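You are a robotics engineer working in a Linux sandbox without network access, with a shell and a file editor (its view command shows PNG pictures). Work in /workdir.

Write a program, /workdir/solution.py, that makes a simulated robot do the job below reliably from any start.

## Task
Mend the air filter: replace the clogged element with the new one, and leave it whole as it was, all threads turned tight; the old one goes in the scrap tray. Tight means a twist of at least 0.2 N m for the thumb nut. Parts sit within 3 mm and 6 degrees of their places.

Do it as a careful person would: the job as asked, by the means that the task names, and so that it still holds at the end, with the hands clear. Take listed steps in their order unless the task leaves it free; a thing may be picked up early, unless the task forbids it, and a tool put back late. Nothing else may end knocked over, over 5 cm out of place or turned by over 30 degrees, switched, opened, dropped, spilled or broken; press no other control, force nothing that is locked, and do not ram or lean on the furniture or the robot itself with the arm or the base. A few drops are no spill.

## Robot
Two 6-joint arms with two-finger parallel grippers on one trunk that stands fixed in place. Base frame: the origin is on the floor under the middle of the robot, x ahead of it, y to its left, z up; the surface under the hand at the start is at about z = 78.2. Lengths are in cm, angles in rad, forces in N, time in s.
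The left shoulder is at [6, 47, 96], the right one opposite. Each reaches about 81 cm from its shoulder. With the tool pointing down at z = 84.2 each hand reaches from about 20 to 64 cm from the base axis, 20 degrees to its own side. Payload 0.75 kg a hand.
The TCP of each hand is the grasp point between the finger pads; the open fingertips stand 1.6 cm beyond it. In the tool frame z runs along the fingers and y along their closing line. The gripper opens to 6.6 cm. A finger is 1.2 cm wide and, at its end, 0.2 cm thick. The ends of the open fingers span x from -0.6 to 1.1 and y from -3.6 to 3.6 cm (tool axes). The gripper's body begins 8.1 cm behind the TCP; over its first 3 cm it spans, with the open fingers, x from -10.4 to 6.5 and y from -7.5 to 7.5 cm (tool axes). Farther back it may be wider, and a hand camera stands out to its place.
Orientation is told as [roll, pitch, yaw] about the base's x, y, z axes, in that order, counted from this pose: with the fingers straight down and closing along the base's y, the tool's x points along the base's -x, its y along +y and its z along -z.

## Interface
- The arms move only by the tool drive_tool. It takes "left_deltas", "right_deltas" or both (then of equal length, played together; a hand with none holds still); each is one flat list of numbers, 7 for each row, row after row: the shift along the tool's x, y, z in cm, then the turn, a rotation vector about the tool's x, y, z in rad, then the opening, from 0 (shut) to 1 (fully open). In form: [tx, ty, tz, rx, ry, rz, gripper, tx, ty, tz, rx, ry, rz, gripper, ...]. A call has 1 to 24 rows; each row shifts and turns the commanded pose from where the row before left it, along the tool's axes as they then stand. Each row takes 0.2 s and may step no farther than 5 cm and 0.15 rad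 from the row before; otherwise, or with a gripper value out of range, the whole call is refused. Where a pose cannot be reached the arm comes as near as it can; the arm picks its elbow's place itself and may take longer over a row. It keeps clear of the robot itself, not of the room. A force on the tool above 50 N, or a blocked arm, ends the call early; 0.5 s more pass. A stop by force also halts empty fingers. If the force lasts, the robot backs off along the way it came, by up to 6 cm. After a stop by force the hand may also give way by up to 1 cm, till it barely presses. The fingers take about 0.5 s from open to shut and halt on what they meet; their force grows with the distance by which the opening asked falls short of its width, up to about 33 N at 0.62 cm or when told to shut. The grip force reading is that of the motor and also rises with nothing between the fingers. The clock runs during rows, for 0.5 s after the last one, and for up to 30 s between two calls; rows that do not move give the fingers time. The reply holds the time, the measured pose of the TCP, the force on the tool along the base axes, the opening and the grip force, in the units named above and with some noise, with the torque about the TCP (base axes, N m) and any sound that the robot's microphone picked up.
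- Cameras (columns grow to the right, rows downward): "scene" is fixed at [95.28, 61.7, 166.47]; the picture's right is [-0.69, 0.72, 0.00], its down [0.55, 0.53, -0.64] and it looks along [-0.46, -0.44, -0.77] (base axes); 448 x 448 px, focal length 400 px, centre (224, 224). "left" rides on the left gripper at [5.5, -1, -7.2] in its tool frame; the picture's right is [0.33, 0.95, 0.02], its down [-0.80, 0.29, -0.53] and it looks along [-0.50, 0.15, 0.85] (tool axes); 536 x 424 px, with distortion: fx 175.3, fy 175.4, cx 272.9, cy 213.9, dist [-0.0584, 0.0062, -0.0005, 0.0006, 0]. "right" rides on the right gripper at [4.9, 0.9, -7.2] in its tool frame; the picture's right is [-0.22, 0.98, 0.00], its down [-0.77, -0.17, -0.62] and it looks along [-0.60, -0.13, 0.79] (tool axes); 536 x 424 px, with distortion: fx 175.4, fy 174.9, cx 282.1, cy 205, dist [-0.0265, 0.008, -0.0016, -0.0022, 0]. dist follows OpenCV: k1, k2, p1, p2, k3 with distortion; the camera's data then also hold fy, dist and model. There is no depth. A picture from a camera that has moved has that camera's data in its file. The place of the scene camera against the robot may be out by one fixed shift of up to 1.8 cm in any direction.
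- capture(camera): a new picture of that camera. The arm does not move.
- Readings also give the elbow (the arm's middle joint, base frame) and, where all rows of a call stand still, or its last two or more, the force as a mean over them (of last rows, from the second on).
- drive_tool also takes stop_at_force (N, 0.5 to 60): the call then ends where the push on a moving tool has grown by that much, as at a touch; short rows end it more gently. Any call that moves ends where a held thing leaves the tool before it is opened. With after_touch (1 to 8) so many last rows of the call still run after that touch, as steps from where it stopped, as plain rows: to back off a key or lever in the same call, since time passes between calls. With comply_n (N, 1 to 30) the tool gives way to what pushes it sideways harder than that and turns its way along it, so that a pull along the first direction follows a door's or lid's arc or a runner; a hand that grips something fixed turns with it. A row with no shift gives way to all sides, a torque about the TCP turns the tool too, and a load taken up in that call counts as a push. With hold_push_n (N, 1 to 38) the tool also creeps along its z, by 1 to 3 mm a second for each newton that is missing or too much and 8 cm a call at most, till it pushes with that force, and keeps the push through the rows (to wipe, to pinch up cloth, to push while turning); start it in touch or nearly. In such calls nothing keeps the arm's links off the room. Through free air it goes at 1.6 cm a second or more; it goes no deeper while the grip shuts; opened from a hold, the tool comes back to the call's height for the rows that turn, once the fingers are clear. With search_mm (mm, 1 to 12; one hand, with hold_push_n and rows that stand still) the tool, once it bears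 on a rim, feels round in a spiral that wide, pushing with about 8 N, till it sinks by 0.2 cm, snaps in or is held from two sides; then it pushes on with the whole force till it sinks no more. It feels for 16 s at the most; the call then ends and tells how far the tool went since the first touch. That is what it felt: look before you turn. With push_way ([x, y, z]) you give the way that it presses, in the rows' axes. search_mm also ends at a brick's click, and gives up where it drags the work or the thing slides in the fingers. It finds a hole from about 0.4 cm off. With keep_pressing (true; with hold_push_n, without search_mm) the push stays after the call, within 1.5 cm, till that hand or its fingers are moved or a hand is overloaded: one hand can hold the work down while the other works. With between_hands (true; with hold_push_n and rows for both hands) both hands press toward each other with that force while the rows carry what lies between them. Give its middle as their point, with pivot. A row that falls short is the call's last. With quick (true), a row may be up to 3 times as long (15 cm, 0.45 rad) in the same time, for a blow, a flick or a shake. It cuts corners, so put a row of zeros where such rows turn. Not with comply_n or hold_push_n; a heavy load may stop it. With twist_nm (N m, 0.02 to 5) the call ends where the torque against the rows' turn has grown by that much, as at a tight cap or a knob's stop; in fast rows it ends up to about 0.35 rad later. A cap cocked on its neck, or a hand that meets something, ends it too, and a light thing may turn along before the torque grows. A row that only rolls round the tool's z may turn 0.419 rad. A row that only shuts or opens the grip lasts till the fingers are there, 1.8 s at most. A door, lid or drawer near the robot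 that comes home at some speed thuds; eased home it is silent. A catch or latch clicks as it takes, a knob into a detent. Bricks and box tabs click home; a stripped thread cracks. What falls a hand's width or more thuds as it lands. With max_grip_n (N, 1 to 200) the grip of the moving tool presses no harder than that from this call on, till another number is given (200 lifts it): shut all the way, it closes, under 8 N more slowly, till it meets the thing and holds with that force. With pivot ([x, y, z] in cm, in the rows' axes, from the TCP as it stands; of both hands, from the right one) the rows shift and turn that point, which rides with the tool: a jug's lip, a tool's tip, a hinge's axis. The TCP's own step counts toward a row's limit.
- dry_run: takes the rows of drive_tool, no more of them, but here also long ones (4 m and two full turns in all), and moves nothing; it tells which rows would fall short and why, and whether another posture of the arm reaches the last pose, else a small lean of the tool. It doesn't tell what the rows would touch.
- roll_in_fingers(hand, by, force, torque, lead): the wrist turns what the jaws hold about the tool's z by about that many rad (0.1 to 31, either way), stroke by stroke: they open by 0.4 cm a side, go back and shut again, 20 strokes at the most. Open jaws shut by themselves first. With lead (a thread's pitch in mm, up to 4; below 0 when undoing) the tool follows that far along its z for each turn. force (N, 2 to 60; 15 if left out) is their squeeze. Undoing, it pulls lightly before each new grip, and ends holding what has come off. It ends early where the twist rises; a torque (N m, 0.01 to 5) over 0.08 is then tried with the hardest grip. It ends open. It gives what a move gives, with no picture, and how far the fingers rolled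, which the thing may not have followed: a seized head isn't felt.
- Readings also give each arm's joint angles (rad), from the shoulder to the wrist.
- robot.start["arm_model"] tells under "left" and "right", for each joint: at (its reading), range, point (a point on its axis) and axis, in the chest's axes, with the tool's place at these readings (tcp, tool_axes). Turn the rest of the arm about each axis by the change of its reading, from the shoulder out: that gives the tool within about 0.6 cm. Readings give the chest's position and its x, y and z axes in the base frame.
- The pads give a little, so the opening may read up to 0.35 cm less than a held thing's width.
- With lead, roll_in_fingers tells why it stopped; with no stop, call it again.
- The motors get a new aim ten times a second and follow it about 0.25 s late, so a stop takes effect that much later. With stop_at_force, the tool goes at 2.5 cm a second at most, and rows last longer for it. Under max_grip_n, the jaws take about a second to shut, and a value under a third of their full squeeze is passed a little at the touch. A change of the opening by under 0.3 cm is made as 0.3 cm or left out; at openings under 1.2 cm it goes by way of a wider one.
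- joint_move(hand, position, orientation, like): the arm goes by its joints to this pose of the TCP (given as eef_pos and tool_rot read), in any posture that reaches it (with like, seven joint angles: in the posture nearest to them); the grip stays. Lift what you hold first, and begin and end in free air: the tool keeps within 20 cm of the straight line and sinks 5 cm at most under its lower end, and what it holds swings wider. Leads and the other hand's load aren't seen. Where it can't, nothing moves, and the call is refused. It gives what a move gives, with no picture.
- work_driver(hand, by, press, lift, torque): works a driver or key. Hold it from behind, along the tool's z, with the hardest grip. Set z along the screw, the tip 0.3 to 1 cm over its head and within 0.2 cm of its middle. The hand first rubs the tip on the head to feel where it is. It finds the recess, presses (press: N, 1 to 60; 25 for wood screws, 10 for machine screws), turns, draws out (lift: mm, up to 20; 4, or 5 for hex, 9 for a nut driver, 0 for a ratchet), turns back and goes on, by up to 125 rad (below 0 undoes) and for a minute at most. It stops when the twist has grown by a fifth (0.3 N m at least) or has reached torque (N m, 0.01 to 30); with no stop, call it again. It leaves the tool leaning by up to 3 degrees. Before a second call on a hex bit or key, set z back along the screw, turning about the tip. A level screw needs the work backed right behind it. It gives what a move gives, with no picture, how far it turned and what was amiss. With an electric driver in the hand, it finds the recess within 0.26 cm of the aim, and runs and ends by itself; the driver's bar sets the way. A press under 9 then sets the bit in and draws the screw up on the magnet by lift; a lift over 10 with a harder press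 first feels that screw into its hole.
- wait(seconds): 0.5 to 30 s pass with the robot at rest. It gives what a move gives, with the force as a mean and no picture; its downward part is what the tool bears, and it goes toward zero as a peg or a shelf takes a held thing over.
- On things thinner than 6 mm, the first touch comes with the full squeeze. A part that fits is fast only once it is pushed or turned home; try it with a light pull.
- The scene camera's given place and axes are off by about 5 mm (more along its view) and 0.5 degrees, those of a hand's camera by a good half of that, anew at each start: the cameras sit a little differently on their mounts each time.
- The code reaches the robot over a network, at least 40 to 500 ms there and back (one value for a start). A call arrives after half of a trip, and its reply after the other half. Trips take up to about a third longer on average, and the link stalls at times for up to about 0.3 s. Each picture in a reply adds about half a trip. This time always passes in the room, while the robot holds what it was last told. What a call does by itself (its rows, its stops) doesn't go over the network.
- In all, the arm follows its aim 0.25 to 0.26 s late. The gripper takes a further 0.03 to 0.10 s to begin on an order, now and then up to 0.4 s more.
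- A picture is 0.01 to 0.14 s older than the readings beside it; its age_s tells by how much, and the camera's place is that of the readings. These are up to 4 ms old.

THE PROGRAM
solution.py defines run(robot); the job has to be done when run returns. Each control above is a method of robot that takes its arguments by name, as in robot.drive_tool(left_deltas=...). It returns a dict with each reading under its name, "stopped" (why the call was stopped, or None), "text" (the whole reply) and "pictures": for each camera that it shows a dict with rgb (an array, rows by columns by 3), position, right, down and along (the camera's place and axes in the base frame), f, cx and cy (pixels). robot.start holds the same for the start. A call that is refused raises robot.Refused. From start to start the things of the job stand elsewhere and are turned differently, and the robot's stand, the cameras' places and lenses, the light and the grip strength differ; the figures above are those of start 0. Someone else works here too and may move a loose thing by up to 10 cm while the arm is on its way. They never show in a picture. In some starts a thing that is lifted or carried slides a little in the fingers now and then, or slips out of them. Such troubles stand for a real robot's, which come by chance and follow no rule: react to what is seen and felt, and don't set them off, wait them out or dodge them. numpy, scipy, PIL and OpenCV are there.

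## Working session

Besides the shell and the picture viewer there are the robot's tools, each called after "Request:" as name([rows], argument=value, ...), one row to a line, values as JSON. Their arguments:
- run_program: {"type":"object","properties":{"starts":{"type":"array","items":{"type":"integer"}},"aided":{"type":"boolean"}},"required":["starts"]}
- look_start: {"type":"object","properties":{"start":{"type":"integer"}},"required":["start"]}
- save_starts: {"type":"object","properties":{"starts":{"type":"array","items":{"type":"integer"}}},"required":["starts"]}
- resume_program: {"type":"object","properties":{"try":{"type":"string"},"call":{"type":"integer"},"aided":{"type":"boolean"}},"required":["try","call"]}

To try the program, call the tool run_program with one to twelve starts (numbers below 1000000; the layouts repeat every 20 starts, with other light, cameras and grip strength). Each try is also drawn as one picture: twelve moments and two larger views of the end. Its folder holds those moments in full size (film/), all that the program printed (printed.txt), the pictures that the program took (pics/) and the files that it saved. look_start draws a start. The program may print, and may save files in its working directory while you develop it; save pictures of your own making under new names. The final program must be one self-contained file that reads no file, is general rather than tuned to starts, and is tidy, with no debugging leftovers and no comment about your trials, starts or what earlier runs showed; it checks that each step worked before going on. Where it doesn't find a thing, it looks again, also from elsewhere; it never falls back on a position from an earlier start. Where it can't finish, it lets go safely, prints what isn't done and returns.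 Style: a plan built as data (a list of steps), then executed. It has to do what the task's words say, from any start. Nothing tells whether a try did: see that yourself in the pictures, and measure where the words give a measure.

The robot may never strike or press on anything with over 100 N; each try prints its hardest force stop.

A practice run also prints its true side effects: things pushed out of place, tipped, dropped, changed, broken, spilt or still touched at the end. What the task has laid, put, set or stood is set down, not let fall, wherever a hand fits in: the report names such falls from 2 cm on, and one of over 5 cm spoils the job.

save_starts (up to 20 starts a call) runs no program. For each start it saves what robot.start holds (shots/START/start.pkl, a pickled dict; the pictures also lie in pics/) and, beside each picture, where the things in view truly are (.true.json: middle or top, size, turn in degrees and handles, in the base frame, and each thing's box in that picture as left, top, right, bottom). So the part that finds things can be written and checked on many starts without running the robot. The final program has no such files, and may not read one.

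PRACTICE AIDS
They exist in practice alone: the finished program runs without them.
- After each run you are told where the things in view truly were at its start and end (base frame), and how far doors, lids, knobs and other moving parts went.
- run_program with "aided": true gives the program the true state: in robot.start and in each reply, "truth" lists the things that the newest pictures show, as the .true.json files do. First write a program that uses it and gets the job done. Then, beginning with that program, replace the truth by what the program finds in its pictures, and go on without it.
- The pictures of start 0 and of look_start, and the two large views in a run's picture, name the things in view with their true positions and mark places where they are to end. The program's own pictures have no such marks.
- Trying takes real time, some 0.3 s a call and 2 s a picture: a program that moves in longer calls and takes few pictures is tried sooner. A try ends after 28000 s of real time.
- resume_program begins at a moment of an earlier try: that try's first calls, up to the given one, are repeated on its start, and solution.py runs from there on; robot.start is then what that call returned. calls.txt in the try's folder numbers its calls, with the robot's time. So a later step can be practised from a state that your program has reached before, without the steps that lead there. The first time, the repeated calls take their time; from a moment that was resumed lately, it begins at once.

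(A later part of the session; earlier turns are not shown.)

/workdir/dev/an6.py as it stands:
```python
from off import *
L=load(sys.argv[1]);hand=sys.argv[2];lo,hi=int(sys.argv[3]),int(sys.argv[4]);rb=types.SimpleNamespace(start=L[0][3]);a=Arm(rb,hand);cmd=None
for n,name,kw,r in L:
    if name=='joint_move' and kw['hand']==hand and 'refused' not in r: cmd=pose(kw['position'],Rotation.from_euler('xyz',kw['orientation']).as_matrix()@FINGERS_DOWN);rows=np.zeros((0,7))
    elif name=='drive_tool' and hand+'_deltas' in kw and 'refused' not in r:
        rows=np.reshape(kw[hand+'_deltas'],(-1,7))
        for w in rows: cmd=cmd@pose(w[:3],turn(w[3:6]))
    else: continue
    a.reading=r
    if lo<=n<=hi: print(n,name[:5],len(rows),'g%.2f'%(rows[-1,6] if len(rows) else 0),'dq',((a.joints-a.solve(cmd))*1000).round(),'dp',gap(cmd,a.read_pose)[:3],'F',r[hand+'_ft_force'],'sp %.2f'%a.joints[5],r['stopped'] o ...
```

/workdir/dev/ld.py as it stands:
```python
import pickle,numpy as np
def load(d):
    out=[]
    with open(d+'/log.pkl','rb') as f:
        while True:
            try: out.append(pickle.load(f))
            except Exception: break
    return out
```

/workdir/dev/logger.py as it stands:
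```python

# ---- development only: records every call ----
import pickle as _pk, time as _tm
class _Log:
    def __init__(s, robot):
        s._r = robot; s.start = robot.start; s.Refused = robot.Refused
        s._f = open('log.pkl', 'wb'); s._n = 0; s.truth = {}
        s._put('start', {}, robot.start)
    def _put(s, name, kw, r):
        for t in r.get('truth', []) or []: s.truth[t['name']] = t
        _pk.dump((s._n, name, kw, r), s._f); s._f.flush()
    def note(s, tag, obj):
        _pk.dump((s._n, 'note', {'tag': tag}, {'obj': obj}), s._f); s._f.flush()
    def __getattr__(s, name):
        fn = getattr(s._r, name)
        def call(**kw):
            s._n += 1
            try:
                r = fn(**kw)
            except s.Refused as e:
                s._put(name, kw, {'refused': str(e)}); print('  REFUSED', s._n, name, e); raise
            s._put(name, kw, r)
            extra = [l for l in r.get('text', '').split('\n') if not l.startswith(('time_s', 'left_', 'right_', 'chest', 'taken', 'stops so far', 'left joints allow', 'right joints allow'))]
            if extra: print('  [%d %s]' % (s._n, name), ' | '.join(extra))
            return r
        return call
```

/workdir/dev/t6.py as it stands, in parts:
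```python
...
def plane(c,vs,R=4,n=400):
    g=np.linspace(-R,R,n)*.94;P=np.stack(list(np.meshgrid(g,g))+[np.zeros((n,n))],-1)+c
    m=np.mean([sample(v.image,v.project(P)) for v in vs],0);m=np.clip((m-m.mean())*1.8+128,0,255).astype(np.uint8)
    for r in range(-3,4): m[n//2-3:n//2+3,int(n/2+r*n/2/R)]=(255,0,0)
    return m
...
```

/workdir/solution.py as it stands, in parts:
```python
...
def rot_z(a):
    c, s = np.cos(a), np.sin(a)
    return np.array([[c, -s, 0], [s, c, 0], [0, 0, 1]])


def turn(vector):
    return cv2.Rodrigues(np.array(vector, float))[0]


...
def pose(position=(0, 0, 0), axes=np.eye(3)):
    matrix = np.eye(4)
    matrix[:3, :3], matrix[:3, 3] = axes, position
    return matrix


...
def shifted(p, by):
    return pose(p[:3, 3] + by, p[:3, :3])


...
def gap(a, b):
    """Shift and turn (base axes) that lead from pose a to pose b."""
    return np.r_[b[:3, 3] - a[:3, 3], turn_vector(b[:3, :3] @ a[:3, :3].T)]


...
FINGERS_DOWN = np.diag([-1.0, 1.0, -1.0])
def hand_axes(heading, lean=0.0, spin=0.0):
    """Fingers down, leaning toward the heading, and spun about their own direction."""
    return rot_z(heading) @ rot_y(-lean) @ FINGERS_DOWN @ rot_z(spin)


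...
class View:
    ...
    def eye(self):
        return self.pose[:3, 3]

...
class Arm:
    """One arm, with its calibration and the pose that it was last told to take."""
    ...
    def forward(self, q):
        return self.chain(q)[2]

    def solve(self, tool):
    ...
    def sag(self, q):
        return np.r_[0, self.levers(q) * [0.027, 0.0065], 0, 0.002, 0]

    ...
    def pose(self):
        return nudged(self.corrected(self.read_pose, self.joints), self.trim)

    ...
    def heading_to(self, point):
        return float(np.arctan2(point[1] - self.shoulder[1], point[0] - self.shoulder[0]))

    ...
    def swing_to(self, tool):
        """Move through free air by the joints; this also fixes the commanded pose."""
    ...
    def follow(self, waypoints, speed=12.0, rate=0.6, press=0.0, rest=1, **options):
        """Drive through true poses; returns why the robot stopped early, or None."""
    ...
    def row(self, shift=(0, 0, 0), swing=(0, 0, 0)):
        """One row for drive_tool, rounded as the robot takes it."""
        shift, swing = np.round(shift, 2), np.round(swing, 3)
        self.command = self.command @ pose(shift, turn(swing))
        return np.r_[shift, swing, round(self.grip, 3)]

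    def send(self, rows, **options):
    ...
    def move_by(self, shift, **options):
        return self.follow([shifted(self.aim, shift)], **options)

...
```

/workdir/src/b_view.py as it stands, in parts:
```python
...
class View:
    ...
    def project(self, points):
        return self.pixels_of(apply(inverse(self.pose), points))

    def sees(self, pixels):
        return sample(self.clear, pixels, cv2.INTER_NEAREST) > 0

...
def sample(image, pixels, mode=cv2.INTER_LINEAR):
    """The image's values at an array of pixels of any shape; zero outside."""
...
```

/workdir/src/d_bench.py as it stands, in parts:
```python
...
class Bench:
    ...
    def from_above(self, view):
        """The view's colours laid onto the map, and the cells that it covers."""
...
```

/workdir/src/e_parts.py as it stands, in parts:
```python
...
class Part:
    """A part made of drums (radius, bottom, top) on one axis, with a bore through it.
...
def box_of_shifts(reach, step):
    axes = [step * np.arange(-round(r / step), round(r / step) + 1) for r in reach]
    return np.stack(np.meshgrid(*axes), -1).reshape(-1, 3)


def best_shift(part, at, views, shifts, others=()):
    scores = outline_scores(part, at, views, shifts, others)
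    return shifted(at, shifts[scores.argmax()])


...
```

View /workdir/pics/a.png

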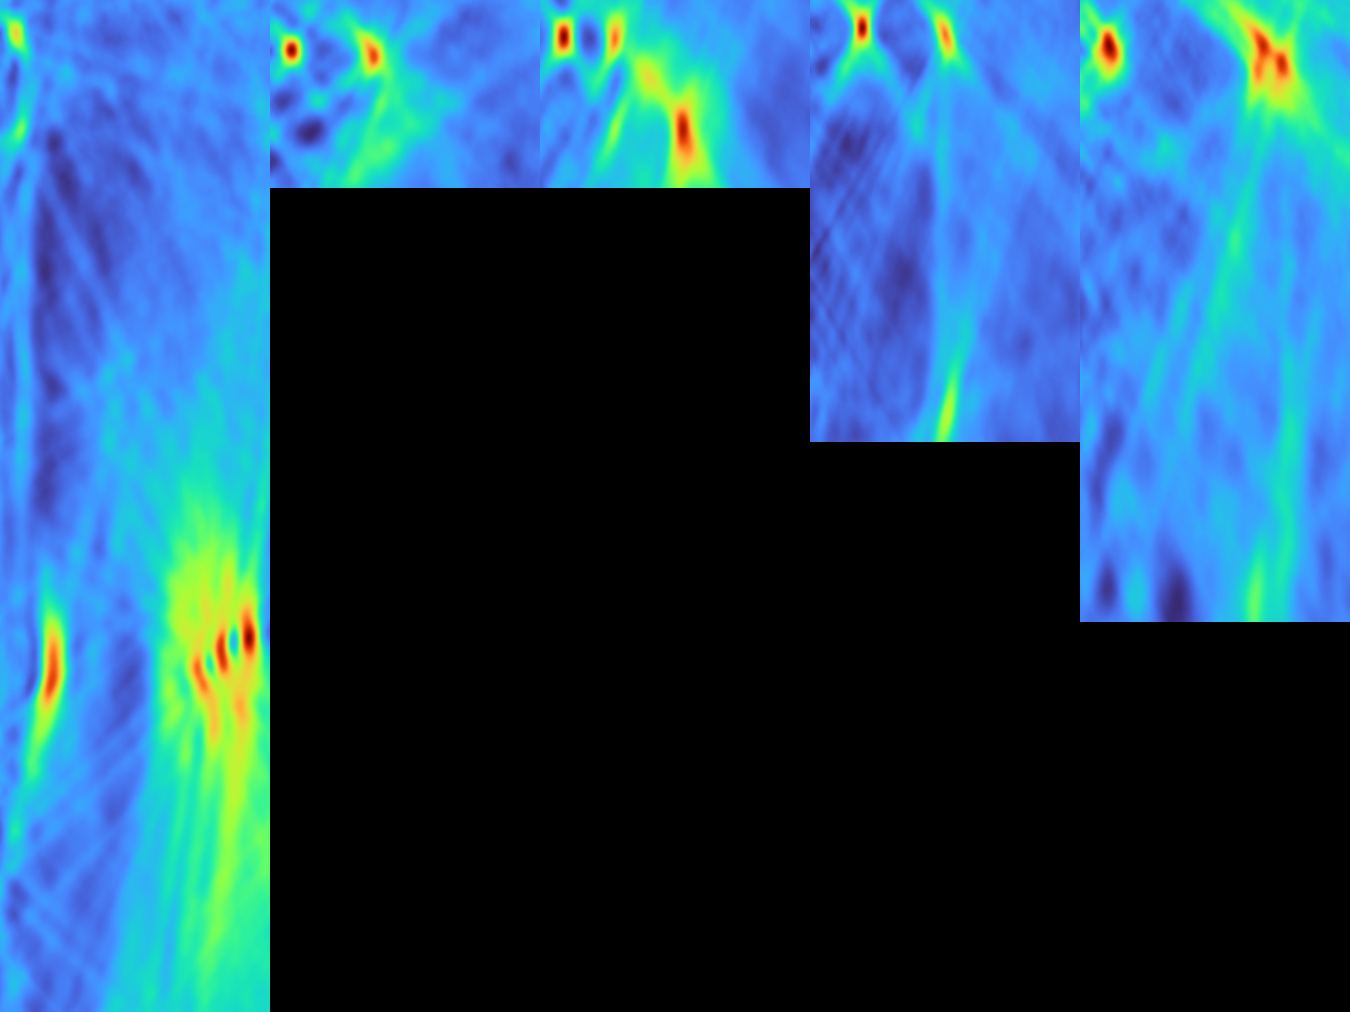

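```bash
cd /workdir && sed -i 's/for r in range(-3,4)/for r in range(1-R,R)/' dev/t6.py && python3 dev/t6.py
```

```text
{'name': 'air filter leaflet', 'centre': [40.9, 56.3, 92.2], 'size': [45.1, 20.7, 28.5], 'yaw': -92.0, 'tilt': 0, 'foot_top_z': [78.0, 106.4]}
```

View /workdir/pics/a.png

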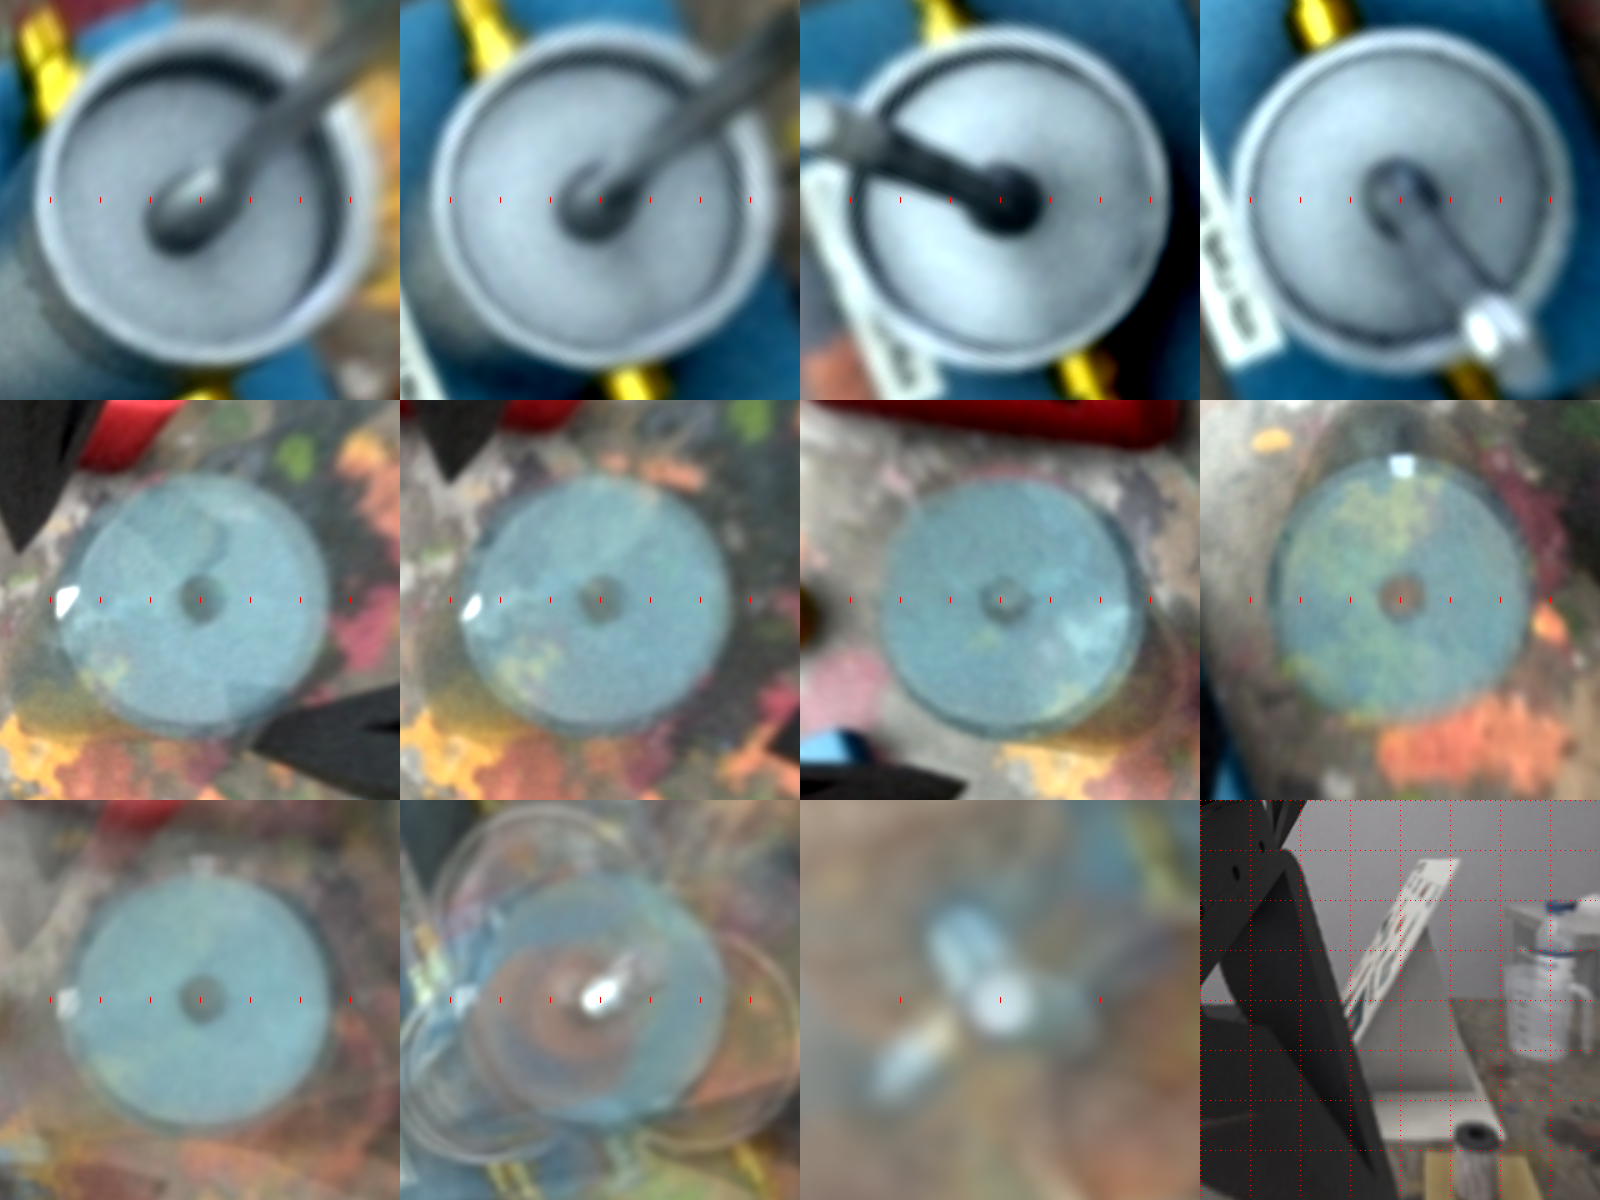

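```bash
cd /workdir; python3 dev/an6.py runs/010_start25 left 106 112;python3 dev/an6.py runs/010_start25 left 150 168; python3 dev/an6.py runs/010_start25 left 228 238;  python3 dev/an6.py runs/010_start25 left 258 270; python3 - <<'EOF'
import json
for k in range(20):
    T={}
    for c in ('scene','left','right'):
        for t in json.load(open(f'/workdir/shots/{k}/pics/000_{c}.true.json'))['things']: T[t['name']]=t
    print(k,[(T[n]['centre'][:2],T[n]['size'],T[n]['yaw']) if n in T else None for n in ('air filter leaflet','spares board','scrap tray')])
EOF
```

```text
107 drive 15 g0.76 dq [-3. 14.  3.  0.  2. -3.] dp [-0.22  0.09 -0.66] F [-0.4, 0.1, 0.3] sp 2.71 
109 joint 0 g0.00 dq [ 4. 35.  8.  2.  2.  7.] dp [-0.13  0.51 -1.79] F [1.4, -0.6, -2.3] sp 2.70 
110 drive 2 g0.76 dq [ 4. 32. 12.  5.  2.  7.] dp [-0.14  0.59 -1.82] F [2.0, 0.1, -2.9] sp 2.70 
111 drive 1 g0.00 dq [ 4. 32. 12.  5.  2.  7.] dp [-0.13  0.59 -1.82] F [-0.5, 1.9, 0.8] sp 2.70 
112 drive 2 g0.00 dq [4. 4. 3. 5. 0. 7.] dp [ 0.09  0.31 -0.26] F [-1.7, 3.6, 4.7] sp 2.70 
150 drive 2 g0.00 dq [4. 6. 2. 2. 5. 1.] dp [ 0.03  0.31 -0.35] F [-1.3, 2.9, 3.7] sp -2.70 
151 drive 1 g0.76 dq [4. 6. 2. 0. 3. 1.] dp [ 0.04  0.27 -0.35] F [-1.4, -0.5, 1.4] sp -2.70 
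153 drive 15 g0.76 dq [ 4.  9.  5.  2.  1. -7.] dp [-0.01  0.35 -0.61] F [-1.1, 1.3, 0.5] sp 2.70 
155 joint 0 g0.00 dq [-1. 31. 19.  1. -3. -0.] dp [-0.37  0.45 -1.9 ] F [-0.4, 0.0, -3.0] sp 2.70 
156 drive 1 g0.00 dq [-1. 31. 13.  1.  4. -0.] dp [-0.37  0.46 -1.74] F [-0.6, 1.0, -0.7] sp 2.70 
157 drive 2 g0.00 dq [-1.  0.  0.  3. -3. -0.] dp [-0.    0.06 -0.02] F [-0.4, 0.4, 5.7] sp 2.70 
158 drive 15 g0.00 dq [ 1.  2. -2.  1.  1.  5.] dp [ 0.03  0.09 -0.02] F [-0.8, -0.2, 8.3] sp -2.69 
160 drive 2 g0.00 dq [ 2.  6.  0.  0.  2. -2.] dp [-0.02  0.16 -0.23] F [-0.3, -0.2, 5.4] sp -2.70 
161 drive 1 g0.76 dq [ 2.  6.  0.  4. -2. -2.] dp [ 0.05  0.11 -0.21] F [1.7, -2.1, 1.1] sp -2.70 
163 drive 15 g0.76 dq [ 2. 13.  2.  0.  4. -5.] dp [-0.09  0.21 -0.6 ] F [-1.3, 1.9, -0.1] sp 2.70 
165 joint 0 g0.00 dq [ 6. 31.  2.  0. -1.  9.] dp [ 0.08  0.31 -1.51] F [4.8, -5.6, -0.1] sp 2.70 
166 drive 2 g0.76 dq [ 4.  9.  2.  1. -3.  7.] dp [ 0.1   0.21 -0.43] F [0.7, 0.1, 2.5] sp 2.70 
167 drive 2 g0.76 dq [ 4. 36. 13.  1. -1.  5.] dp [-0.17  0.52 -1.97] F [-0.5, -0.5, -3.8] sp 2.70 
168 drive 2 g0.76 dq [ 4. 35. -1. -1. -2.  6.] dp [ 0.08  0.16 -1.49] F [4.8, -6.2, -1.3] sp 2.70 
228 drive 2 g0.00 dq [ 2. 30. 19.  1. -2. -2.] dp [-0.05  0.31 -1.97] F [0.6, -0.1, -3.8] sp 0.00 
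229 drive 7 g0.00 dq [ -4.  -3.  48.   3. -20.   4.] dp [-0.2  -0.07 -1.12] F [0.5, -2.0, 1.1] sp -0.00 
230 drive 7 g0.00 dq [ -2.  50. -18.  -0.  16.   3.] dp [-0.4   0.25 -2.44] F [10.3, -12.2, -1.1] sp -0.00 
232 drive 3 g0.00 dq [-2. 41.  1. -0.  1.  4.] dp [-0.41  0.23 -2.42] F [8.8, -11.4, -0.5] sp -0.00 
234 drive 3 g0.00 dq [-2. 23. 12. -0. -4.  3.] dp [-0.38  0.22 -1.66] F [8.4, -9.4, 4.5] sp -0.00 
236 drive 3 g0.00 dq [-2. 10. 10.  1. -1.  1.] dp [-0.3   0.12 -0.82] F [-3.4, 3.2, 5.7] sp -0.00 
238 drive 2 g0.00 dq [-2. 21. 17.  3. -2.  1.] dp [-0.42  0.35 -1.68] F [-6.4, 6.8, -1.5] sp -0.00 
258 joint 0 g0.00 dq [ 6. 28. 10.  1.  1.  9.] dp [-0.03  0.44 -1.65] F [2.7, -2.1, -2.0] sp -1.50 
259 drive 1 g1.00 dq [ 6. 28. 10.  1.  1.  8.] dp [-0.02  0.43 -1.65] F [2.7, -2.9, -1.8] sp -1.50 
261 joint 0 g0.00 dq [ 4. 31. 17.  1. -1. -5.] dp [-0.03  0.4  -1.9 ] F [-0.3, 0.0, -2.8] sp -0.00 
262 drive 4 g1.00 dq [  4.  14. -10.   2.  11.  -5.] dp [ 0.2   0.16 -0.29] F [1.2, -0.2, 2.5] sp -0.00 
264 drive 4 g1.00 dq [ 4.  8. -3.  1.  6. -4.] dp [ 0.11  0.24 -0.3 ] F [0.5, -1.0, 1.8] sp -0.00 
266 drive 1 g0.00 dq [ 4. 10.  4. -0.  5.  1.] dp [-0.01  0.41 -0.59] F [0.0, 1.4, 1.2] sp 0.01 
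268 drive 2 g0.00 dq [ 4. 36. 15.  2.  7.  2.] dp [-0.28  0.77 -2.02] F [-0.7, 1.8, -4.8] sp 0.01 
270 drive 2 g0.00 dq [ 4. 36. 14.  1.  7.  3.] dp [-0.26  0.77 -1.99] F [0.7, 0.0, -4.1] sp 0.01 
0 [None, ([35.7, 16.1], [11.4, 9.3, 0.9], -92.0), ([41.7, -28.1], [14.3, 11.8, 2.8], -126.0)]
1 [None, ([46.7, 12.9], [10.2, 9.5, 1.0], -145.0), ([41.0, -37.0], [14.7, 11.8, 3.2], -74.0)]
2 [None, ([40.1, 19.7], [10.7, 8.6, 0.9], -89.0), ([44.9, -18.4], [13.8, 12.6, 3.0], -98.0)]
3 [None, ([35.5, 31.7], [10.4, 9.6, 0.9], -75.0), ([41.9, -10.1], [15.7, 11.6, 3.1], -99.0)]
4 [None, ([42.5, 24.0], [10.6, 8.8, 0.9], -43.0), ([52.0, -17.4], [14.8, 12.3, 2.9], -101.0)]
5 [([42.5, 57.6], [42.9, 19.7, 27.1], -102.0), ([39.6, 26.9], [11.8, 9.6, 0.9], -98.0), ([41.4, -13.0], [16.0, 11.8, 3.2], -83.0)]
6 [([41.3, 58.1], [44.6, 20.4, 28.1], -79.0), ([48.4, 22.9], [10.6, 9.2, 0.9], -86.0), ([49.2, -16.4], [16.1, 13.0, 2.9], -77.0)]
7 [None, ([59.9, 27.2], [11.6, 8.5, 0.9], -103.0), ([48.3, -22.5], [14.8, 12.2, 3.0], -100.0)]
8 [([40.9, 56.3], [45.1, 20.7, 28.5], -92.0), ([46.0, 24.6], [11.8, 9.3, 0.9], -96.0), ([40.0, -15.1], [15.7, 12.3, 2.8], -65.0)]
9 [None, ([43.3, 15.3], [10.2, 9.6, 0.8], -115.0), ([46.0, -32.7], [14.0, 11.6, 3.0], -89.0)]
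10 [None, ([38.1, 27.8], [10.4, 8.5, 0.9], -58.0), ([42.6, -16.0], [15.3, 12.3, 2.8], -54.0)]
11 [None, ([39.6, 11.6], [11.6, 8.7, 0.9], -104.0), ([39.9, -26.3], [15.3, 11.5, 2.8], -80.0)]
12 [None, ([43.3, 28.7], [11.1, 8.5, 0.9], -101.0), ([50.8, -15.1], [14.2, 11.3, 3.2], -80.0)]
13 [None, ([47.4, 22.1], [11.4, 8.8, 0.9], -79.0), ([40.6, -27.2], [16.1, 12.3, 3.0], -94.0)]
14 [None, ([39.3, 32.0], [11.6, 9.2, 0.9], -89.0), ([46.0, -18.6], [15.6, 12.3, 3.1], -71.0)]
15 [None, ([49.9, 23.3], [11.6, 8.6, 0.9], -125.0), ([41.0, -15.6], [16.0, 11.5, 2.8], -114.0)]
16 [([37.6, 60.5], [43.3, 19.9, 27.4], -92.0), ([36.8, 24.7], [10.4, 9.5, 1.0], -122.0), ([30.6, -12.0], [14.3, 12.1, 2.8], -90.0)]
17 [([42.9, 46.7], [39.8, 18.2, 25.1], -91.0), ([47.7, 13.4], [11.8, 9.2, 0.9], -101.0), ([35.5, -28.3], [15.1, 12.9, 3.0], -93.0)]
18 [([39.3, 52.4], [44.7, 20.5, 28.3], -83.0), ([45.5, 19.8], [11.9, 8.6, 0.9], -89.0), ([37.5, -25.2], [15.6, 12.0, 3.0], -116.0)]
19 [None, ([37.6, 25.6], [11.9, 9.5, 0.9], -67.0), ([38.8, -19.0], [14.0, 11.8, 3.1], -83.0)]
```

```bash
cd /workdir && cat > dev/e6.py <<'EOF'

def run(robot):
    robot=_Log(robot)
    a=Arm(robot,'left');o=Arm(robot,'right');p=[26,-27,108];o.swing_to(pose(p,hand_axes(o.heading_to(p))))
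    for p in ([30,10,101],[42,4,99]):
        g=pose(p,hand_axes(a.heading_to(p)));a.swing_to(g);a.ways[:]=0;a.follow([g])
        for k in range(8): a.send([a.row()]*3)
        for k in range(3): a.reading=robot.wait(seconds=1)
        for k in range(4): a.send([a.row()]*12)
        for k in range(4): a.swing_to(g);a.reading=robot.wait(seconds=1)
        for k in range(6): a.move_by([0,0,-.5],speed=2,rest=3);a.send([a.row()]*3)
        for k in range(6): a.swing_to(shifted(a.aim,[0,0,-.5]));a.reading=robot.wait(seconds=1)
EOF
cat src/*.py dev/logger.py dev/e6.py > solution.py
cat > dev/an9.py <<'EOF'
from off import *
def jac(a,q):
    p=a.forward(q);return np.array([gap(p,a.forward(q+1e-5*e))/1e-5 for e in np.eye(6)]).T
L=load(sys.argv[1]);hand='left';rb=types.SimpleNamespace(start=L[0][3]);a=Arm(rb,hand);cmd=None;Q=[]
for n,name,kw,r in L[2:]:
    rows=[]
    if name=='joint_move': cmd=pose(kw['position'],Rotation.from_euler('xyz',kw['orientation']).as_matrix()@FINGERS_DOWN)
    elif name=='drive_tool':
        rows=np.reshape(kw[hand+'_deltas'],(-1,7))
        for w in rows: cmd=cmd@pose(w[:3],turn(w[3:6]))
    a.reading=r;q=a.joints;Q.append(q);tau=-jac(a,q).T@np.r_[np.array(r[hand+'_ft_force'])/100,r[hand+'_moment']]
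    imp=q+tau/[100,275,275,125,350,12]-a.sag(q)
    print(n,name[:5],len(rows),((q-a.solve(cmd)-a.sag(q))*1000).round()[:5],'tau',tau[:5].round(1),'implied',((imp-a.solve(cmd))*1000).round()[:5],rot_z(-q[0])@gap(cmd,a.forward(imp))[:3])
print(np.abs(np.exp(2j*np.pi*np.array(Q)/(2*np.pi/4096)).mean(0)))
EOF
```

```text
(no output)
```

Request:
run_program(starts=[25], aided=true)

```text
start 25: the program ran to its end; ended at 172 s after 99 calls; force stops 0; side effects: none; picture: runs/011_start25/film.png
truly, at the start (base frame, cm): air filter base middle [34.3, 11.6, 84.6], turned -112.0 degrees; new element middle [42.0, 24.1, 81.9], turned 45.0 degrees; element retainer middle [34.3, 11.6, 88.1], turned -112.0 degrees; filter bowl middle [34.3, 11.6, 85.9], turned -112.0 degrees; thumb nut middle [34.3, 11.6, 90.2], turned -86.0 degrees; clogged element middle [34.3, 11.6, 84.8], turned -112.0 degrees; scrap top [41.4, -13.0, 79.0], turned -83.0 degrees; scrap tray middle [41.4, -13.0, 80.2], turned -83.0 degrees; spares board middle [39.6, 26.9, 79.1], turned -98.0 degrees; air filter leaflet middle [42.5, 57.6, 92.2], turned -102.0 degrees; used cotton swab middle [62.2, 21.5, 78.8], turned -89.0 degrees; airbrush needle stop middle [56.0, -27.4, 79.2], turned to 0.0 degrees (shut 0.0, open 360.0); mixing cup middle [62.0, 44.0, 80.6], turned -70.0 degrees
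truly, at the end (base frame, cm): air filter base middle [34.3, 11.6, 84.6], turned -112.0 degrees; new element middle [42.0, 24.1, 81.9], turned 45.0 degrees; element retainer middle [34.3, 11.6, 88.1], turned -112.0 degrees; filter bowl middle [34.3, 11.6, 85.9], turned -112.0 degrees; thumb nut middle [34.3, 11.6, 90.2], turned -86.0 degrees; clogged element middle [34.3, 11.6, 84.8], turned -112.0 degrees; scrap top [41.4, -13.0, 79.0], turned -83.0 degrees; scrap tray middle [41.4, -13.0, 80.2], turned -83.0 degrees; spares board middle [39.6, 26.9, 79.1], turned -98.0 degrees; air hose middle [65.5, 12.0, 79.5]; used cotton swab middle [62.2, 21.5, 78.8], turned -89.0 degrees; paper towel middle [72.5, -10.6, 78.8], its own corners [[69.6, 1.0, 79.1], [63.9, -18.9, 79.3], [75.4, -22.3, 79.2], [81.1, -2.5, 79.6]], 100% lying open; airbrush needle stop middle [56.0, -27.4, 79.2], turned to 0.0 degrees (shut 0.0, open 360.0); sponge middle [76.5, 10.3, 80.2]; airbrush middle [55.0, -33.8, 79.5], turned -87.0 degrees; small tip cap middle [79.5, -10.3, 79.6], turned -93.0 degrees
truly, parts that move: airbrush needle stop turns from 0 (shut) to 360 (open) degrees: 0 at the start, 0 to 0 on the way, 0 at the end
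```

```bash
cd /workdir && python3 dev/an9.py runs/011_start25 | tr -s ' ' | sed 's/\. / /g'
```

```text
2 joint 0 [ 3 -15 13 0 -3.] tau [-0.3 -0.6 -1.9 -0.1 -1.2] implied [ -0 -18 6 -1 -7.] [-0.11 -0.02 0.59]
3 drive 2 [ 0 -5 7 0 -5.] tau [-0.5 -0.3 -0.5 -0.3 -0.2] implied [-4 -7 6 -2 -6.] [-0.04 -0.22 0.12]
4 drive 3 [ 0 -5 7 0 -5.] tau [ 0.1 -0.5 -0.4 0.1 -0 ] implied [ 1 -7 6 1 -5.] [-0.06 0.07 0.15]
5 drive 3 [ 0 -5 7 0 -5.] tau [ 0.4 -0.3 -0.5 0.1 -0.2] implied [ 4 -7 5 1 -6.] [-0.04 0.2 0.12]
6 drive 3 [ 0 -5 7 0 -5.] tau [ 0.2 -0.5 -0.4 0 -0 ] implied [ 3 -7 6 0 -5.] [-0.06 0.12 0.15]
7 drive 3 [ 0 -5 7 0 -5.] tau [ 0.2 -0.3 -0.5 0.1 -0.2] implied [ 3 -6 5 1 -6.] [-0.04 0.13 0.12]
8 drive 3 [ 0 -5 7 0 -5.] tau [0.3 0.4 0.3 0.1 0 ] implied [ 4 -4 8 1 -5.] [-0.1 0.18 -0.07]
9 drive 3 [ 0 -5 7 0 -5.] tau [ 0.2 -0.3 -0.6 0.1 -0.3] implied [ 2 -7 5 1 -6.] [-0.03 0.11 0.13]
10 drive 3 [ 0 -5 7 0 -5.] tau [ 0.2 -0.5 -0.8 0 -0.3] implied [ 2 -7 4 0 -6.] [-0.02 0.1 0.2 ]
11 drive 3 [ 0 -5 7 0 -5.] tau [ 0.2 -0.2 -0.5 0 -0.2] implied [ 2 -6 6 0 -6.] [-0.04 0.1 0.11]
12 wait 0 [ 0 -5 7 0 -5.] tau [-0.2 -0.4 -0.7 -0.1 -0.3] implied [-2 -7 5 -1 -6.] [-0.02 -0.11 0.17]
13 wait 0 [ 0 -5 7 0 -5.] tau [ 0.3 -0.7 -0.9 0.1 -0.3] implied [ 3 -8 4 1 -6.] [-0.01 0.17 0.25]
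14 wait 0 [ 0 -5 7 0 -5.] tau [ 0 -0.5 -0.6 -0 -0.2] implied [ 1 -7 5 -0 -6.] [-0.04 0.02 0.16]
15 drive 12 [ 0 -5 7 0 -5.] tau [ 0.4 -0.7 -0.6 0.2 -0.1] implied [ 5 -8 5 1 -5.] [-0.05 0.23 0.22]
16 drive 12 [ 0 -5 7 0 -5.] tau [ 0.2 -0.2 -0.3 0 -0.1] implied [ 2 -6 6 0 -6.] [-0.05 0.09 0.1 ]
17 drive 12 [ 0 -5 7 0 -5.] tau [-0 -0.4 -0.6 -0.1 -0.2] implied [ 0 -7 5 -0 -6.] [-0.04 0 0.16]
18 drive 12 [ 0 -5 7 0 -5.] tau [-0.2 -0.6 -0.6 -0.1 -0.1] implied [-2 -8 5 -1 -6.] [-0.04 -0.09 0.19]
19 joint 0 [ 2 -11 8 2 -2.] tau [-0.5 -0.7 -2.2 -0.2 -1.3] implied [ -3 -14 0 1 -6.] [ 0.03 -0.11 0.62]
20 wait 0 [ 2 -11 8 2 -2.] tau [-0.2 -0.4 -2.1 -0.1 -1.3] implied [ -0 -13 1 2 -6.] [0.03 0.03 0.56]
21 joint 0 [ 2 -7 8 3 0.] tau [ 0.2 -0.7 -1.7 0 -1 ] implied [ 4 -10 2 3 -3.] [-0.05 0.23 0.38]
22 wait 0 [ 2 -7 8 3 0.] tau [-0 -0.7 -1.6 -0 -0.9] implied [ 2 -10 2 3 -3.] [-0.06 0.12 0.37]
23 joint 0 [ 2 -7 4 3 4.] tau [-0.1 -0.3 -2 -0 -1.3] implied [ 1 -9 -3 3 -0.] [0.01 0.1 0.47]
24 wait 0 [ 2 -7 4 3 4.] tau [-0.1 -0.5 -1.9 -0 -1.2] implied [ 1 -9 -3 3 0.] [-0.01 0.09 0.49]
25 joint 0 [ 2 -7 -4 1 -3.] tau [0.2 0.6 1 0 0.4] implied [ 3 -5 -0 1 -2.] [0.02 0.17 0.23]
26 wait 0 [ 2 -7 -4 1 -3.] tau [-0.4 0.6 1 -0.2 0.4] implied [-2 -5 -0 -0 -2.] [ 0.02 -0.08 0.23]
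27 drive 5 [ 2 -12 -6 3 3.] tau [0 1.1 1 0 0.1] implied [ 2 -8 -3 3 3.] [-0.05 0.16 0.43]
28 drive 3 [ 2 -12 -6 3 3.] tau [ 0 0.9 0.8 -0 0.2] implied [ 2 -9 -3 3 3.] [-0.04 0.14 0.48]
29 drive 5 [ 2 -11 -7 3 1.] tau [0.2 0.9 0.6 0.1 0 ] implied [ 4 -8 -5 4 1.] [0.05 0.26 0.5 ]
30 drive 3 [ 2 -11 -7 3 1.] tau [-0.2 0.9 0.7 -0.1 0 ] implied [-0 -8 -4 2 1.] [0.04 0.03 0.49]
31 drive 5 [ 2 -8 -9 3 3.] tau [-0.3 1.3 1 -0.1 0.1] implied [-2 -4 -5 2 3.] [ 0.04 -0.03 0.32]
32 drive 3 [ 2 -8 -9 3 3.] tau [-0.4 0.8 0.8 -0.1 0.2] implied [-2 -5 -6 2 3.] [ 0.05 -0.06 0.41]
33 drive 5 [ 2 -9 -10 3 2.] tau [-0.4 0.5 0.3 -0.2 -0.1] implied [-2 -7 -9 2 2.] [ 0.14 -0.06 0.58]
34 drive 3 [ 2 -9 -10 3 2.] tau [-0.3 0.4 0.5 -0.2 0.1] implied [-1 -7 -8 2 3.] [ 0.11 -0 0.56]
35 drive 5 [ 2 -11 -7 3 1.] tau [-0.6 0.8 0.8 -0.3 0.1] implied [-4 -8 -4 1 1.] [ 0.05 -0.15 0.49]
36 drive 3 [ 2 -11 -7 3 1.] tau [-0.2 0.8 0.4 -0.1 -0.2] implied [-0 -8 -6 2 0.] [0.1 0.03 0.53]
37 drive 5 [ 2 -9 -11 3 5.] tau [-0.4 0.6 0.8 -0.2 0.3] implied [-2 -6 -8 2 5.] [ 0.08 -0.05 0.53]
38 drive 3 [ 2 -9 -11 3 5.] tau [ 0.1 1.1 0.8 0 -0.1] implied [ 3 -5 -8 3 4.] [0.11 0.2 0.45]
39 joint 0 [ 2 -10 -11 -1 6.] tau [0.1 1.1 1.2 0.1 0.3] implied [ 3 -6 -7 -0 7.] [0.03 0.11 0.46]
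40 wait 0 [ 2 -10 -11 -1 6.] tau [-0.2 1 0.8 -0.1 0.1] implied [ 0 -6 -9 -2 6.] [ 0.08 -0.03 0.52]
41 joint 0 [ 2 -9 -10 -3 3.] tau [0.1 1.2 0.9 0.1 0 ] implied [ 3 -5 -6 -2 3.] [0.09 0.1 0.41]
42 wait 0 [ 2 -9 -8 -3 2.] tau [0.1 0.4 0.6 0.1 0.1] implied [ 3 -8 -6 -2 3.] [0.08 0.1 0.5 ]
43 joint 0 [ 2 -10 -9 -3 4.] tau [-0.2 0.8 0.8 -0.1 0.1] implied [ 0 -7 -7 -4 5.] [ 0.07 -0.06 0.49]
44 wait 0 [ 2 -10 -9 -3 4.] tau [-0.1 0.8 0.8 0 0.1] implied [ 1 -7 -7 -3 5.] [ 0.07 -0.01 0.49]
45 joint 0 [ 2 -9 -10 -3 5.] tau [-0.2 0.9 0.6 -0.1 -0.1] implied [-0 -6 -8 -4 4.] [ 0.11 -0.09 0.49]
46 wait 0 [ 2 -9 -10 -3 5.] tau [0.1 1.3 1.1 0.1 0.1] implied [ 3 -5 -6 -3 5.] [0.05 0.08 0.37]
47 joint 0 [ 2 -10 -11 -3 6.] tau [ 0.3 0.9 0.6 0.2 -0.1] implied [ 5 -7 -9 -1 6.] [0.12 0.18 0.56]
48 wait 0 [ 2 -8 -9 -3 4.] tau [0.1 0.8 0.8 0.1 0.1] implied [ 3 -5 -6 -2 4.] [0.09 0.1 0.42]
49 joint 0 [ 2 -9 -12 -3 5.] tau [-0 0.7 0.7 0 0.1] implied [ 2 -7 -9 -3 5.] [0.16 0.03 0.59]
50 wait 0 [ 2 -9 -12 -3 5.] tau [0.1 1 0.9 0 0.1] implied [ 2 -6 -9 -3 5.] [0.13 0.06 0.5 ]
51 joint 0 [ -3 -30 43 -1 -19.] tau [ 0.3 0.5 -0.2 0.1 -0.9] implied [ 0 -28 42 -0 -22.] [-0.03 0 0.39]
52 drive 2 [ -0 -19 20 2 -7.] tau [-0.8 0.4 -0.1 -0.2 -0.6] implied [ -8 -17 19 0 -8.] [-0.07 -0.44 0.42]
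53 drive 3 [ -0 -19 19 2 -7.] tau [-0.6 0.3 -0.1 -0.2 -0.5] implied [ -6 -18 18 1 -8.] [-0.07 -0.31 0.47]
54 drive 3 [ -0 -19 19 2 -7.] tau [ 0.2 0.6 0.2 0.1 -0.3] implied [ 2 -16 19 3 -7.] [-0.08 0.18 0.38]
55 drive 3 [ -0 -19 19 2 -7.] tau [-0.2 0.5 0 0 -0.4] implied [ -2 -17 19 2 -8.] [-0.07 -0.08 0.42]
56 drive 3 [ -0 -19 19 2 -7.] tau [ 0.1 0.7 0.2 0.1 -0.3] implied [ 1 -16 19 3 -7.] [-0.08 0.11 0.37]
57 drive 3 [ -0 -19 19 2 -7.] tau [ 0.2 0.6 0.1 0.1 -0.4] implied [ 2 -16 19 3 -8.] [-0.07 0.14 0.39]
58 drive 3 [ -0 -19 19 2 -7.] tau [-0.6 0.6 0 -0.2 -0.5] implied [ -7 -16 19 1 -8.] [-0.07 -0.36 0.4 ]
59 drive 3 [ -0 -19 19 2 -7.] tau [ 0.2 0.6 0.1 0.1 -0.4] implied [ 2 -16 19 3 -8.] [-0.07 0.16 0.39]
60 drive 3 [ -0 -19 19 2 -7.] tau [ 0.2 0.4 -0 0.1 -0.4] implied [ 2 -17 19 3 -8.] [-0.08 0.19 0.44]
61 wait 0 [ -0 -19 19 2 -7.] tau [ 0.3 0.8 0.2 0.2 -0.4] implied [ 3 -15 19 3 -8.] [-0.08 0.23 0.32]
62 wait 0 [ -0 -19 19 2 -7.] tau [ 0.1 0.8 0.2 0.1 -0.4] implied [ 1 -16 19 2 -8.] [-0.07 0.09 0.34]
63 wait 0 [ -0 -19 19 2 -7.] tau [-0.3 0.9 0.2 -0.1 -0.4] implied [ -3 -15 19 1 -8.] [-0.07 -0.16 0.32]
64 drive 12 [ -0 -19 19 2 -7.] tau [ 0.3 0.6 0.1 0.1 -0.4] implied [ 3 -16 19 3 -8.] [-0.07 0.2 0.39]
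65 drive 12 [ -0 -19 19 2 -7.] tau [ 0.3 0.7 0.2 0.1 -0.3] implied [ 3 -16 19 3 -8.] [-0.08 0.2 0.37]
66 drive 12 [ -0 -19 19 2 -7.] tau [ 0.1 0.4 0 0.1 -0.3] implied [ 1 -17 19 3 -7.] [-0.08 0.12 0.43]
67 drive 12 [ -0 -19 19 2 -7.] tau [-0.5 0.8 0.3 -0.1 -0.2] implied [ -5 -16 20 1 -7.] [-0.09 -0.26 0.34]
68 joint 0 [ -1 -14 7 3 1.] tau [-0.1 0.9 0.2 0 -0.5] implied [ -2 -10 7 3 -1.] [-0.09 -0.06 0.38]
69 wait 0 [ -1 -14 7 3 1.] tau [ 0.3 0.5 -0.1 0.1 -0.7] implied [ 2 -12 6 4 -1.] [-0.08 0.19 0.5 ]
70 joint 0 [ -1 -14 7 3 1.] tau [ 0.2 0.1 -0.1 0.1 -0.3] implied [ 1 -13 6 4 -0.] [-0.1 0.11 0.57]
71 wait 0 [ -1 -14 7 3 1.] tau [ 0.1 0.5 -0 0 -0.5] implied [ -1 -12 7 3 -1.] [-0.09 0.03 0.48]
72 joint 0 [ -1 -14 7 3 1.] tau [-0.5 0.6 0 -0.1 -0.5] implied [ -6 -12 7 2 -1.] [-0.09 -0.31 0.47]
73 wait 0 [ -1 -14 7 3 1.] tau [-0.1 0.1 -0.3 0 -0.7] implied [ -2 -13 6 3 -1.] [-0.08 -0.04 0.59]
74 joint 0 [ -1 -14 7 3 1.] tau [ 0.5 0.6 -0 0.2 -0.6] implied [ 3 -12 7 5 -1.] [-0.09 0.28 0.47]
75 wait 0 [ -1 -14 7 3 1.] tau [ 0.5 0.2 -0.2 0.2 -0.6] implied [ 4 -13 6 5 -1.] [-0.08 0.3 0.56]
76 drive 5 [ -1 40 -57 1 28.] tau [ 0.1 -0.4 0.8 0 1.8] implied [ -0 39 -54 1 33.] [ 0.02 -0 -0.66]
77 drive 3 [ -1 40 -57 1 28.] tau [-0 0.1 1 -0 1.6] implied [ -1 41 -53 1 33.] [ 0.03 -0.06 -0.78]
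78 drive 5 [-1 14 -3 1 1.] tau [ 0.1 0.5 2.1 -0 2.7] implied [-1 16 4 1 9.] [-0.17 -0.02 -1.02]
79 drive 3 [-1 14 -3 1 1.] tau [0.2 1 2.1 0 2.4] implied [ 1 18 4 1 8.] [-0.15 0.06 -1.13]
80 drive 5 [-1 12 -0 1 1.] tau [0.1 0.6 2 0 2.3] implied [-0 14 7 1 7.] [-0.19 0.02 -0.99]
81 drive 3 [-1 12 -0 1 1.] tau [0.3 0.8 2.1 0 2.4] implied [ 1 15 7 1 8.] [-0.2 0.1 -1.04]
82 drive 5 [-1 14 -4 1 2.] tau [-0.1 0.2 1.6 -0.1 2.1] implied [-2 15 2 0 8.] [-0.15 -0.09 -0.89]
83 drive 3 [-1 14 -4 1 2.] tau [0.2 0.6 1.7 0 1.9] implied [ 1 16 2 1 7.] [-0.13 0.06 -0.97]
84 drive 5 [ -1 16 -10 1 3.] tau [1 1.3 2.9 0.3 2.9] implied [ 9 21 0 3 11.] [-0.19 0.55 -1.2 ]
85 drive 3 [ -1 16 -10 1 3.] tau [0.2 1.2 2.8 0.1 2.8] implied [ 1 21 -0 2 11.] [-0.18 0.11 -1.16]
86 drive 5 [ -1 19 -13 1 8.] tau [0.5 1.6 2.9 0.1 2.6] implied [ 4 25 -3 2 15.] [-0.23 0.23 -1.31]
87 drive 3 [ -1 19 -13 1 8.] tau [0.2 0.9 2.7 0 2.9] implied [ 1 22 -4 1 16.] [-0.23 0.08 -1.13]
88 joint 0 [ -1 21 -22 -0 11.] tau [ 0.1 0.8 2.2 -0 2.3] implied [ -1 23 -14 -0 18.] [-0.12 -0.04 -0.9 ]
89 wait 0 [ -1 21 -22 -0 11.] tau [0.2 1.2 2.6 0.1 2.4] implied [ 1 25 -13 0 18.] [-0.14 0.07 -1.03]
90 joint 0 [ -1 20 -17 0 8.] tau [0.2 0.7 2.5 0 2.6] implied [ 1 23 -8 0 15.] [-0.17 0.06 -1.06]
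91 wait 0 [ -1 20 -17 0 8.] tau [ 0.1 0.8 2.4 -0 2.5] implied [-0 23 -8 -0 15.] [-0.16 -0.01 -1.06]
92 joint 0 [ -1 20 -22 0 11.] tau [-0.3 1.6 3.1 -0.1 2.8] implied [ -4 26 -10 -1 19.] [-0.21 -0.23 -1.15]
93 wait 0 [-1 17 -9 0 5.] tau [-0.4 1.2 3.1 -0.2 2.9] implied [-5 22 2 -1 13.] [-0.31 -0.33 -1.28]
94 joint 0 [ -1 20 -14 0 7.] tau [0.1 1.3 3.2 0 3 ] implied [-0 25 -2 0 16.] [-0.29 0 -1.32]
95 wait 0 [ -1 20 -14 0 7.] tau [0.3 1.2 3.2 0.1 3 ] implied [ 2 24 -2 1 16.] [-0.29 0.1 -1.3 ]
96 joint 0 [ -1 18 -12 0 5.] tau [0.2 1 3 0 2.9] implied [ 1 22 -1 0 13.] [-0.27 0.04 -1.22]
97 wait 0 [ -1 18 -11 0 5.] tau [0.2 0.8 2.9 0.1 2.8] implied [ 1 21 -0 1 13.] [-0.27 0.08 -1.19]
98 joint 0 [-1 17 -9 -0 5.] tau [0.3 1.3 3.3 0.1 3 ] implied [ 2 21 3 1 13.] [-0.35 0.12 -1.29]
99 wait 0 [-1 17 -7 -0 5.] tau [-0.1 0.9 3 -0 2.8] implied [-2 20 4 -0 13.] [-0.36 -0.12 -1.24]
[0.93 0.3 0.34 0.39 0.37 0.56]
```

```bash
cd /workdir && cat > dev/t9.py <<'EOF'
from off import *
def tone(c):
    l=np.log(c+8);return np.stack([l[...,0]-l[...,1],l[...,1]-l[...,2],l.mean(-1)],-1)
for d in sorted(glob.glob('runs/00[67]_start*')):
    arms,views,T,b=pickle.load(open(d+'/sv.pkl','rb'))
    nut=Part('thumb nut',[(.75,0,.6),(1.46,.6,1.5)],.38);g=pose(np.array(T[nut.name]['centre'])-[0,0,nut.height/2]);p=best_shift(nut,g,views,box_of_shifts((.9,.9,.6),.15));off=p[:3,3]-g[:3,3]
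    G=[]
    for v in views:
        c,cov=b.from_above(v);m=(cov*b.bare)>0;v.g=np.median(tone(c[m])-tone(b.colours[m]),0)+np.median(tone(b.colours[b.bare>0]),0);G.append(v.g)
    out=[]
    for n,o in (('thumb nut',(.9,0,.7)),('scrap tray',(2,2,-1)),('air filter base',(5,3.3,-5)),('spares board',(4.5,-3.5,.45)),('new element',(1.3,0,2.5))):
        t=T[n];P=np.array(t['centre'])+off+rot_z(np.radians(t['yaw']))@o
        S=np.array([tone(sample(v.image,v.project(P[None])))[0]-v.g for v in views if v.sees(v.project(P[None]))[0]]);out.append('%s%s'%(np.median(S,0),S.std(0).round(1) if n=='thumb nut' else ''))
    print(d[-2:],np.mean(G[:9],0),np.mean(G[9:],0),np.std(G[:9],0),*out)
EOF
python3 dev/t9.py | tr -s ' '
```

```text
17 [0.07 0.22 4.83] [0.05 0.2 4.78] [0. 0.01 0.08] [ 0.17 0.65 -0.11][0. 0.1 0.2] [0.69 0.02 0.07] [-0.43 -0.21 -0.04] [0.11 0.18 0.16] [-0.02 -0.06 0.06]
20 [0. 0.19 4.69] [0.16 0.26 4.71] [0.02 0.01 0.08] [ 0.16 0.5 -0.04][0.1 0.2 0.3] [ 0.83 -0.25 0. ] [-0.25 -0.24 -0.06] [0.11 0.09 0.38] [-0.09 -0.18 -0.44]
21 [0.06 0.14 4.69] [0.12 0.11 4.7 ] [0.01 0.01 0.05] [ 0.25 0.51 -0.1 ][0. 0.1 0.1] [0.81 0.04 0.02] [-0.38 -0.21 -0.06] [0.12 0.17 0.22] [-0.05 -0.13 -0.39]
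22 [0.1 0.07 4.5 ] [0.08 0.02 4.57] [0. 0.01 0.05] [0.03 0.6 0.13][0. 0. 0.2] [ 0.81 -0.18 0.16] [-0.45 -0.11 0.26] [0.05 0.33 0.36] [-0.09 -0.03 -0.16]
23 [0.09 0.1 4.77] [0.08 0.11 4.73] [0.01 0.01 0.07] [ 0.17 0.74 -0.12][0. 0. 0.2] [ 0.69 -0.03 0.02] [-0.43 -0.14 -0.14] [0.14 0.29 0.3 ] [-0.08 -0.07 -0.53]
24 [0.1 0.1 4.76] [0.11 0.1 4.84] [0. 0. 0.06] [ 0.08 0.71 -0.2 ][0. 0.1 0.2] [ 0.9 -0.17 0.03] [-0.42 -0.07 0.05] [0.12 0.31 0.18] [-0.08 -0.07 -0.47]
25 [0.02 0.04 4.78] [0.07 0.06 4.73] [0.01 0. 0.04] [ 0.09 0.67 -0.05][0. 0.1 0.2] [ 0.77 -0.14 -0.02] [-0.41 -0.19 0.13] [0.1 0.21 0.16] [-0.06 -0.06 -0.43]
26 [0.04 0.25 4.66] [0.09 0.27 4.76] [0.01 0.01 0.08] [0.13 0.44 0.07][0. 0.1 0.1] [ 0.76 -0.36 0.16] [-0.45 -0.23 0.03] [0.08 0.26 0.32] [-0.08 -0.19 -0.42]
27 [0.11 0.12 4.55] [0.05 0.15 4.69] [0.01 0.01 0.04] [ 0.06 0.56 -0.02][0. 0.1 0.1] [ 0.82 -0.29 0.09] [-0.4 -0.22 0.05] [0.13 0.25 0.34] [-0.09 -0.09 -0.37]
28 [0.1 0.06 4.67] [0.07 0.08 4.6 ] [0.01 0. 0.06] [ 0.2 0.43 -0.02][0. 0.1 0.2] [0.65 0.03 0.02] [-0.43 -0.16 0.14] [0.09 0.27 0.18] [-0.04 -0.11 -0.4 ]
29 [ 0.14 -0.01 4.82] [0.22 0.02 4.77] [0.01 0. 0.07] [ 0.08 0.69 -0.1 ][0.1 0.2 0.3] [ 0.92 0.04 -0.07] [-0.27 -0.09 -0.03] [0.13 0.3 0.4 ] [-0.11 -0.06 -0.46]
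```

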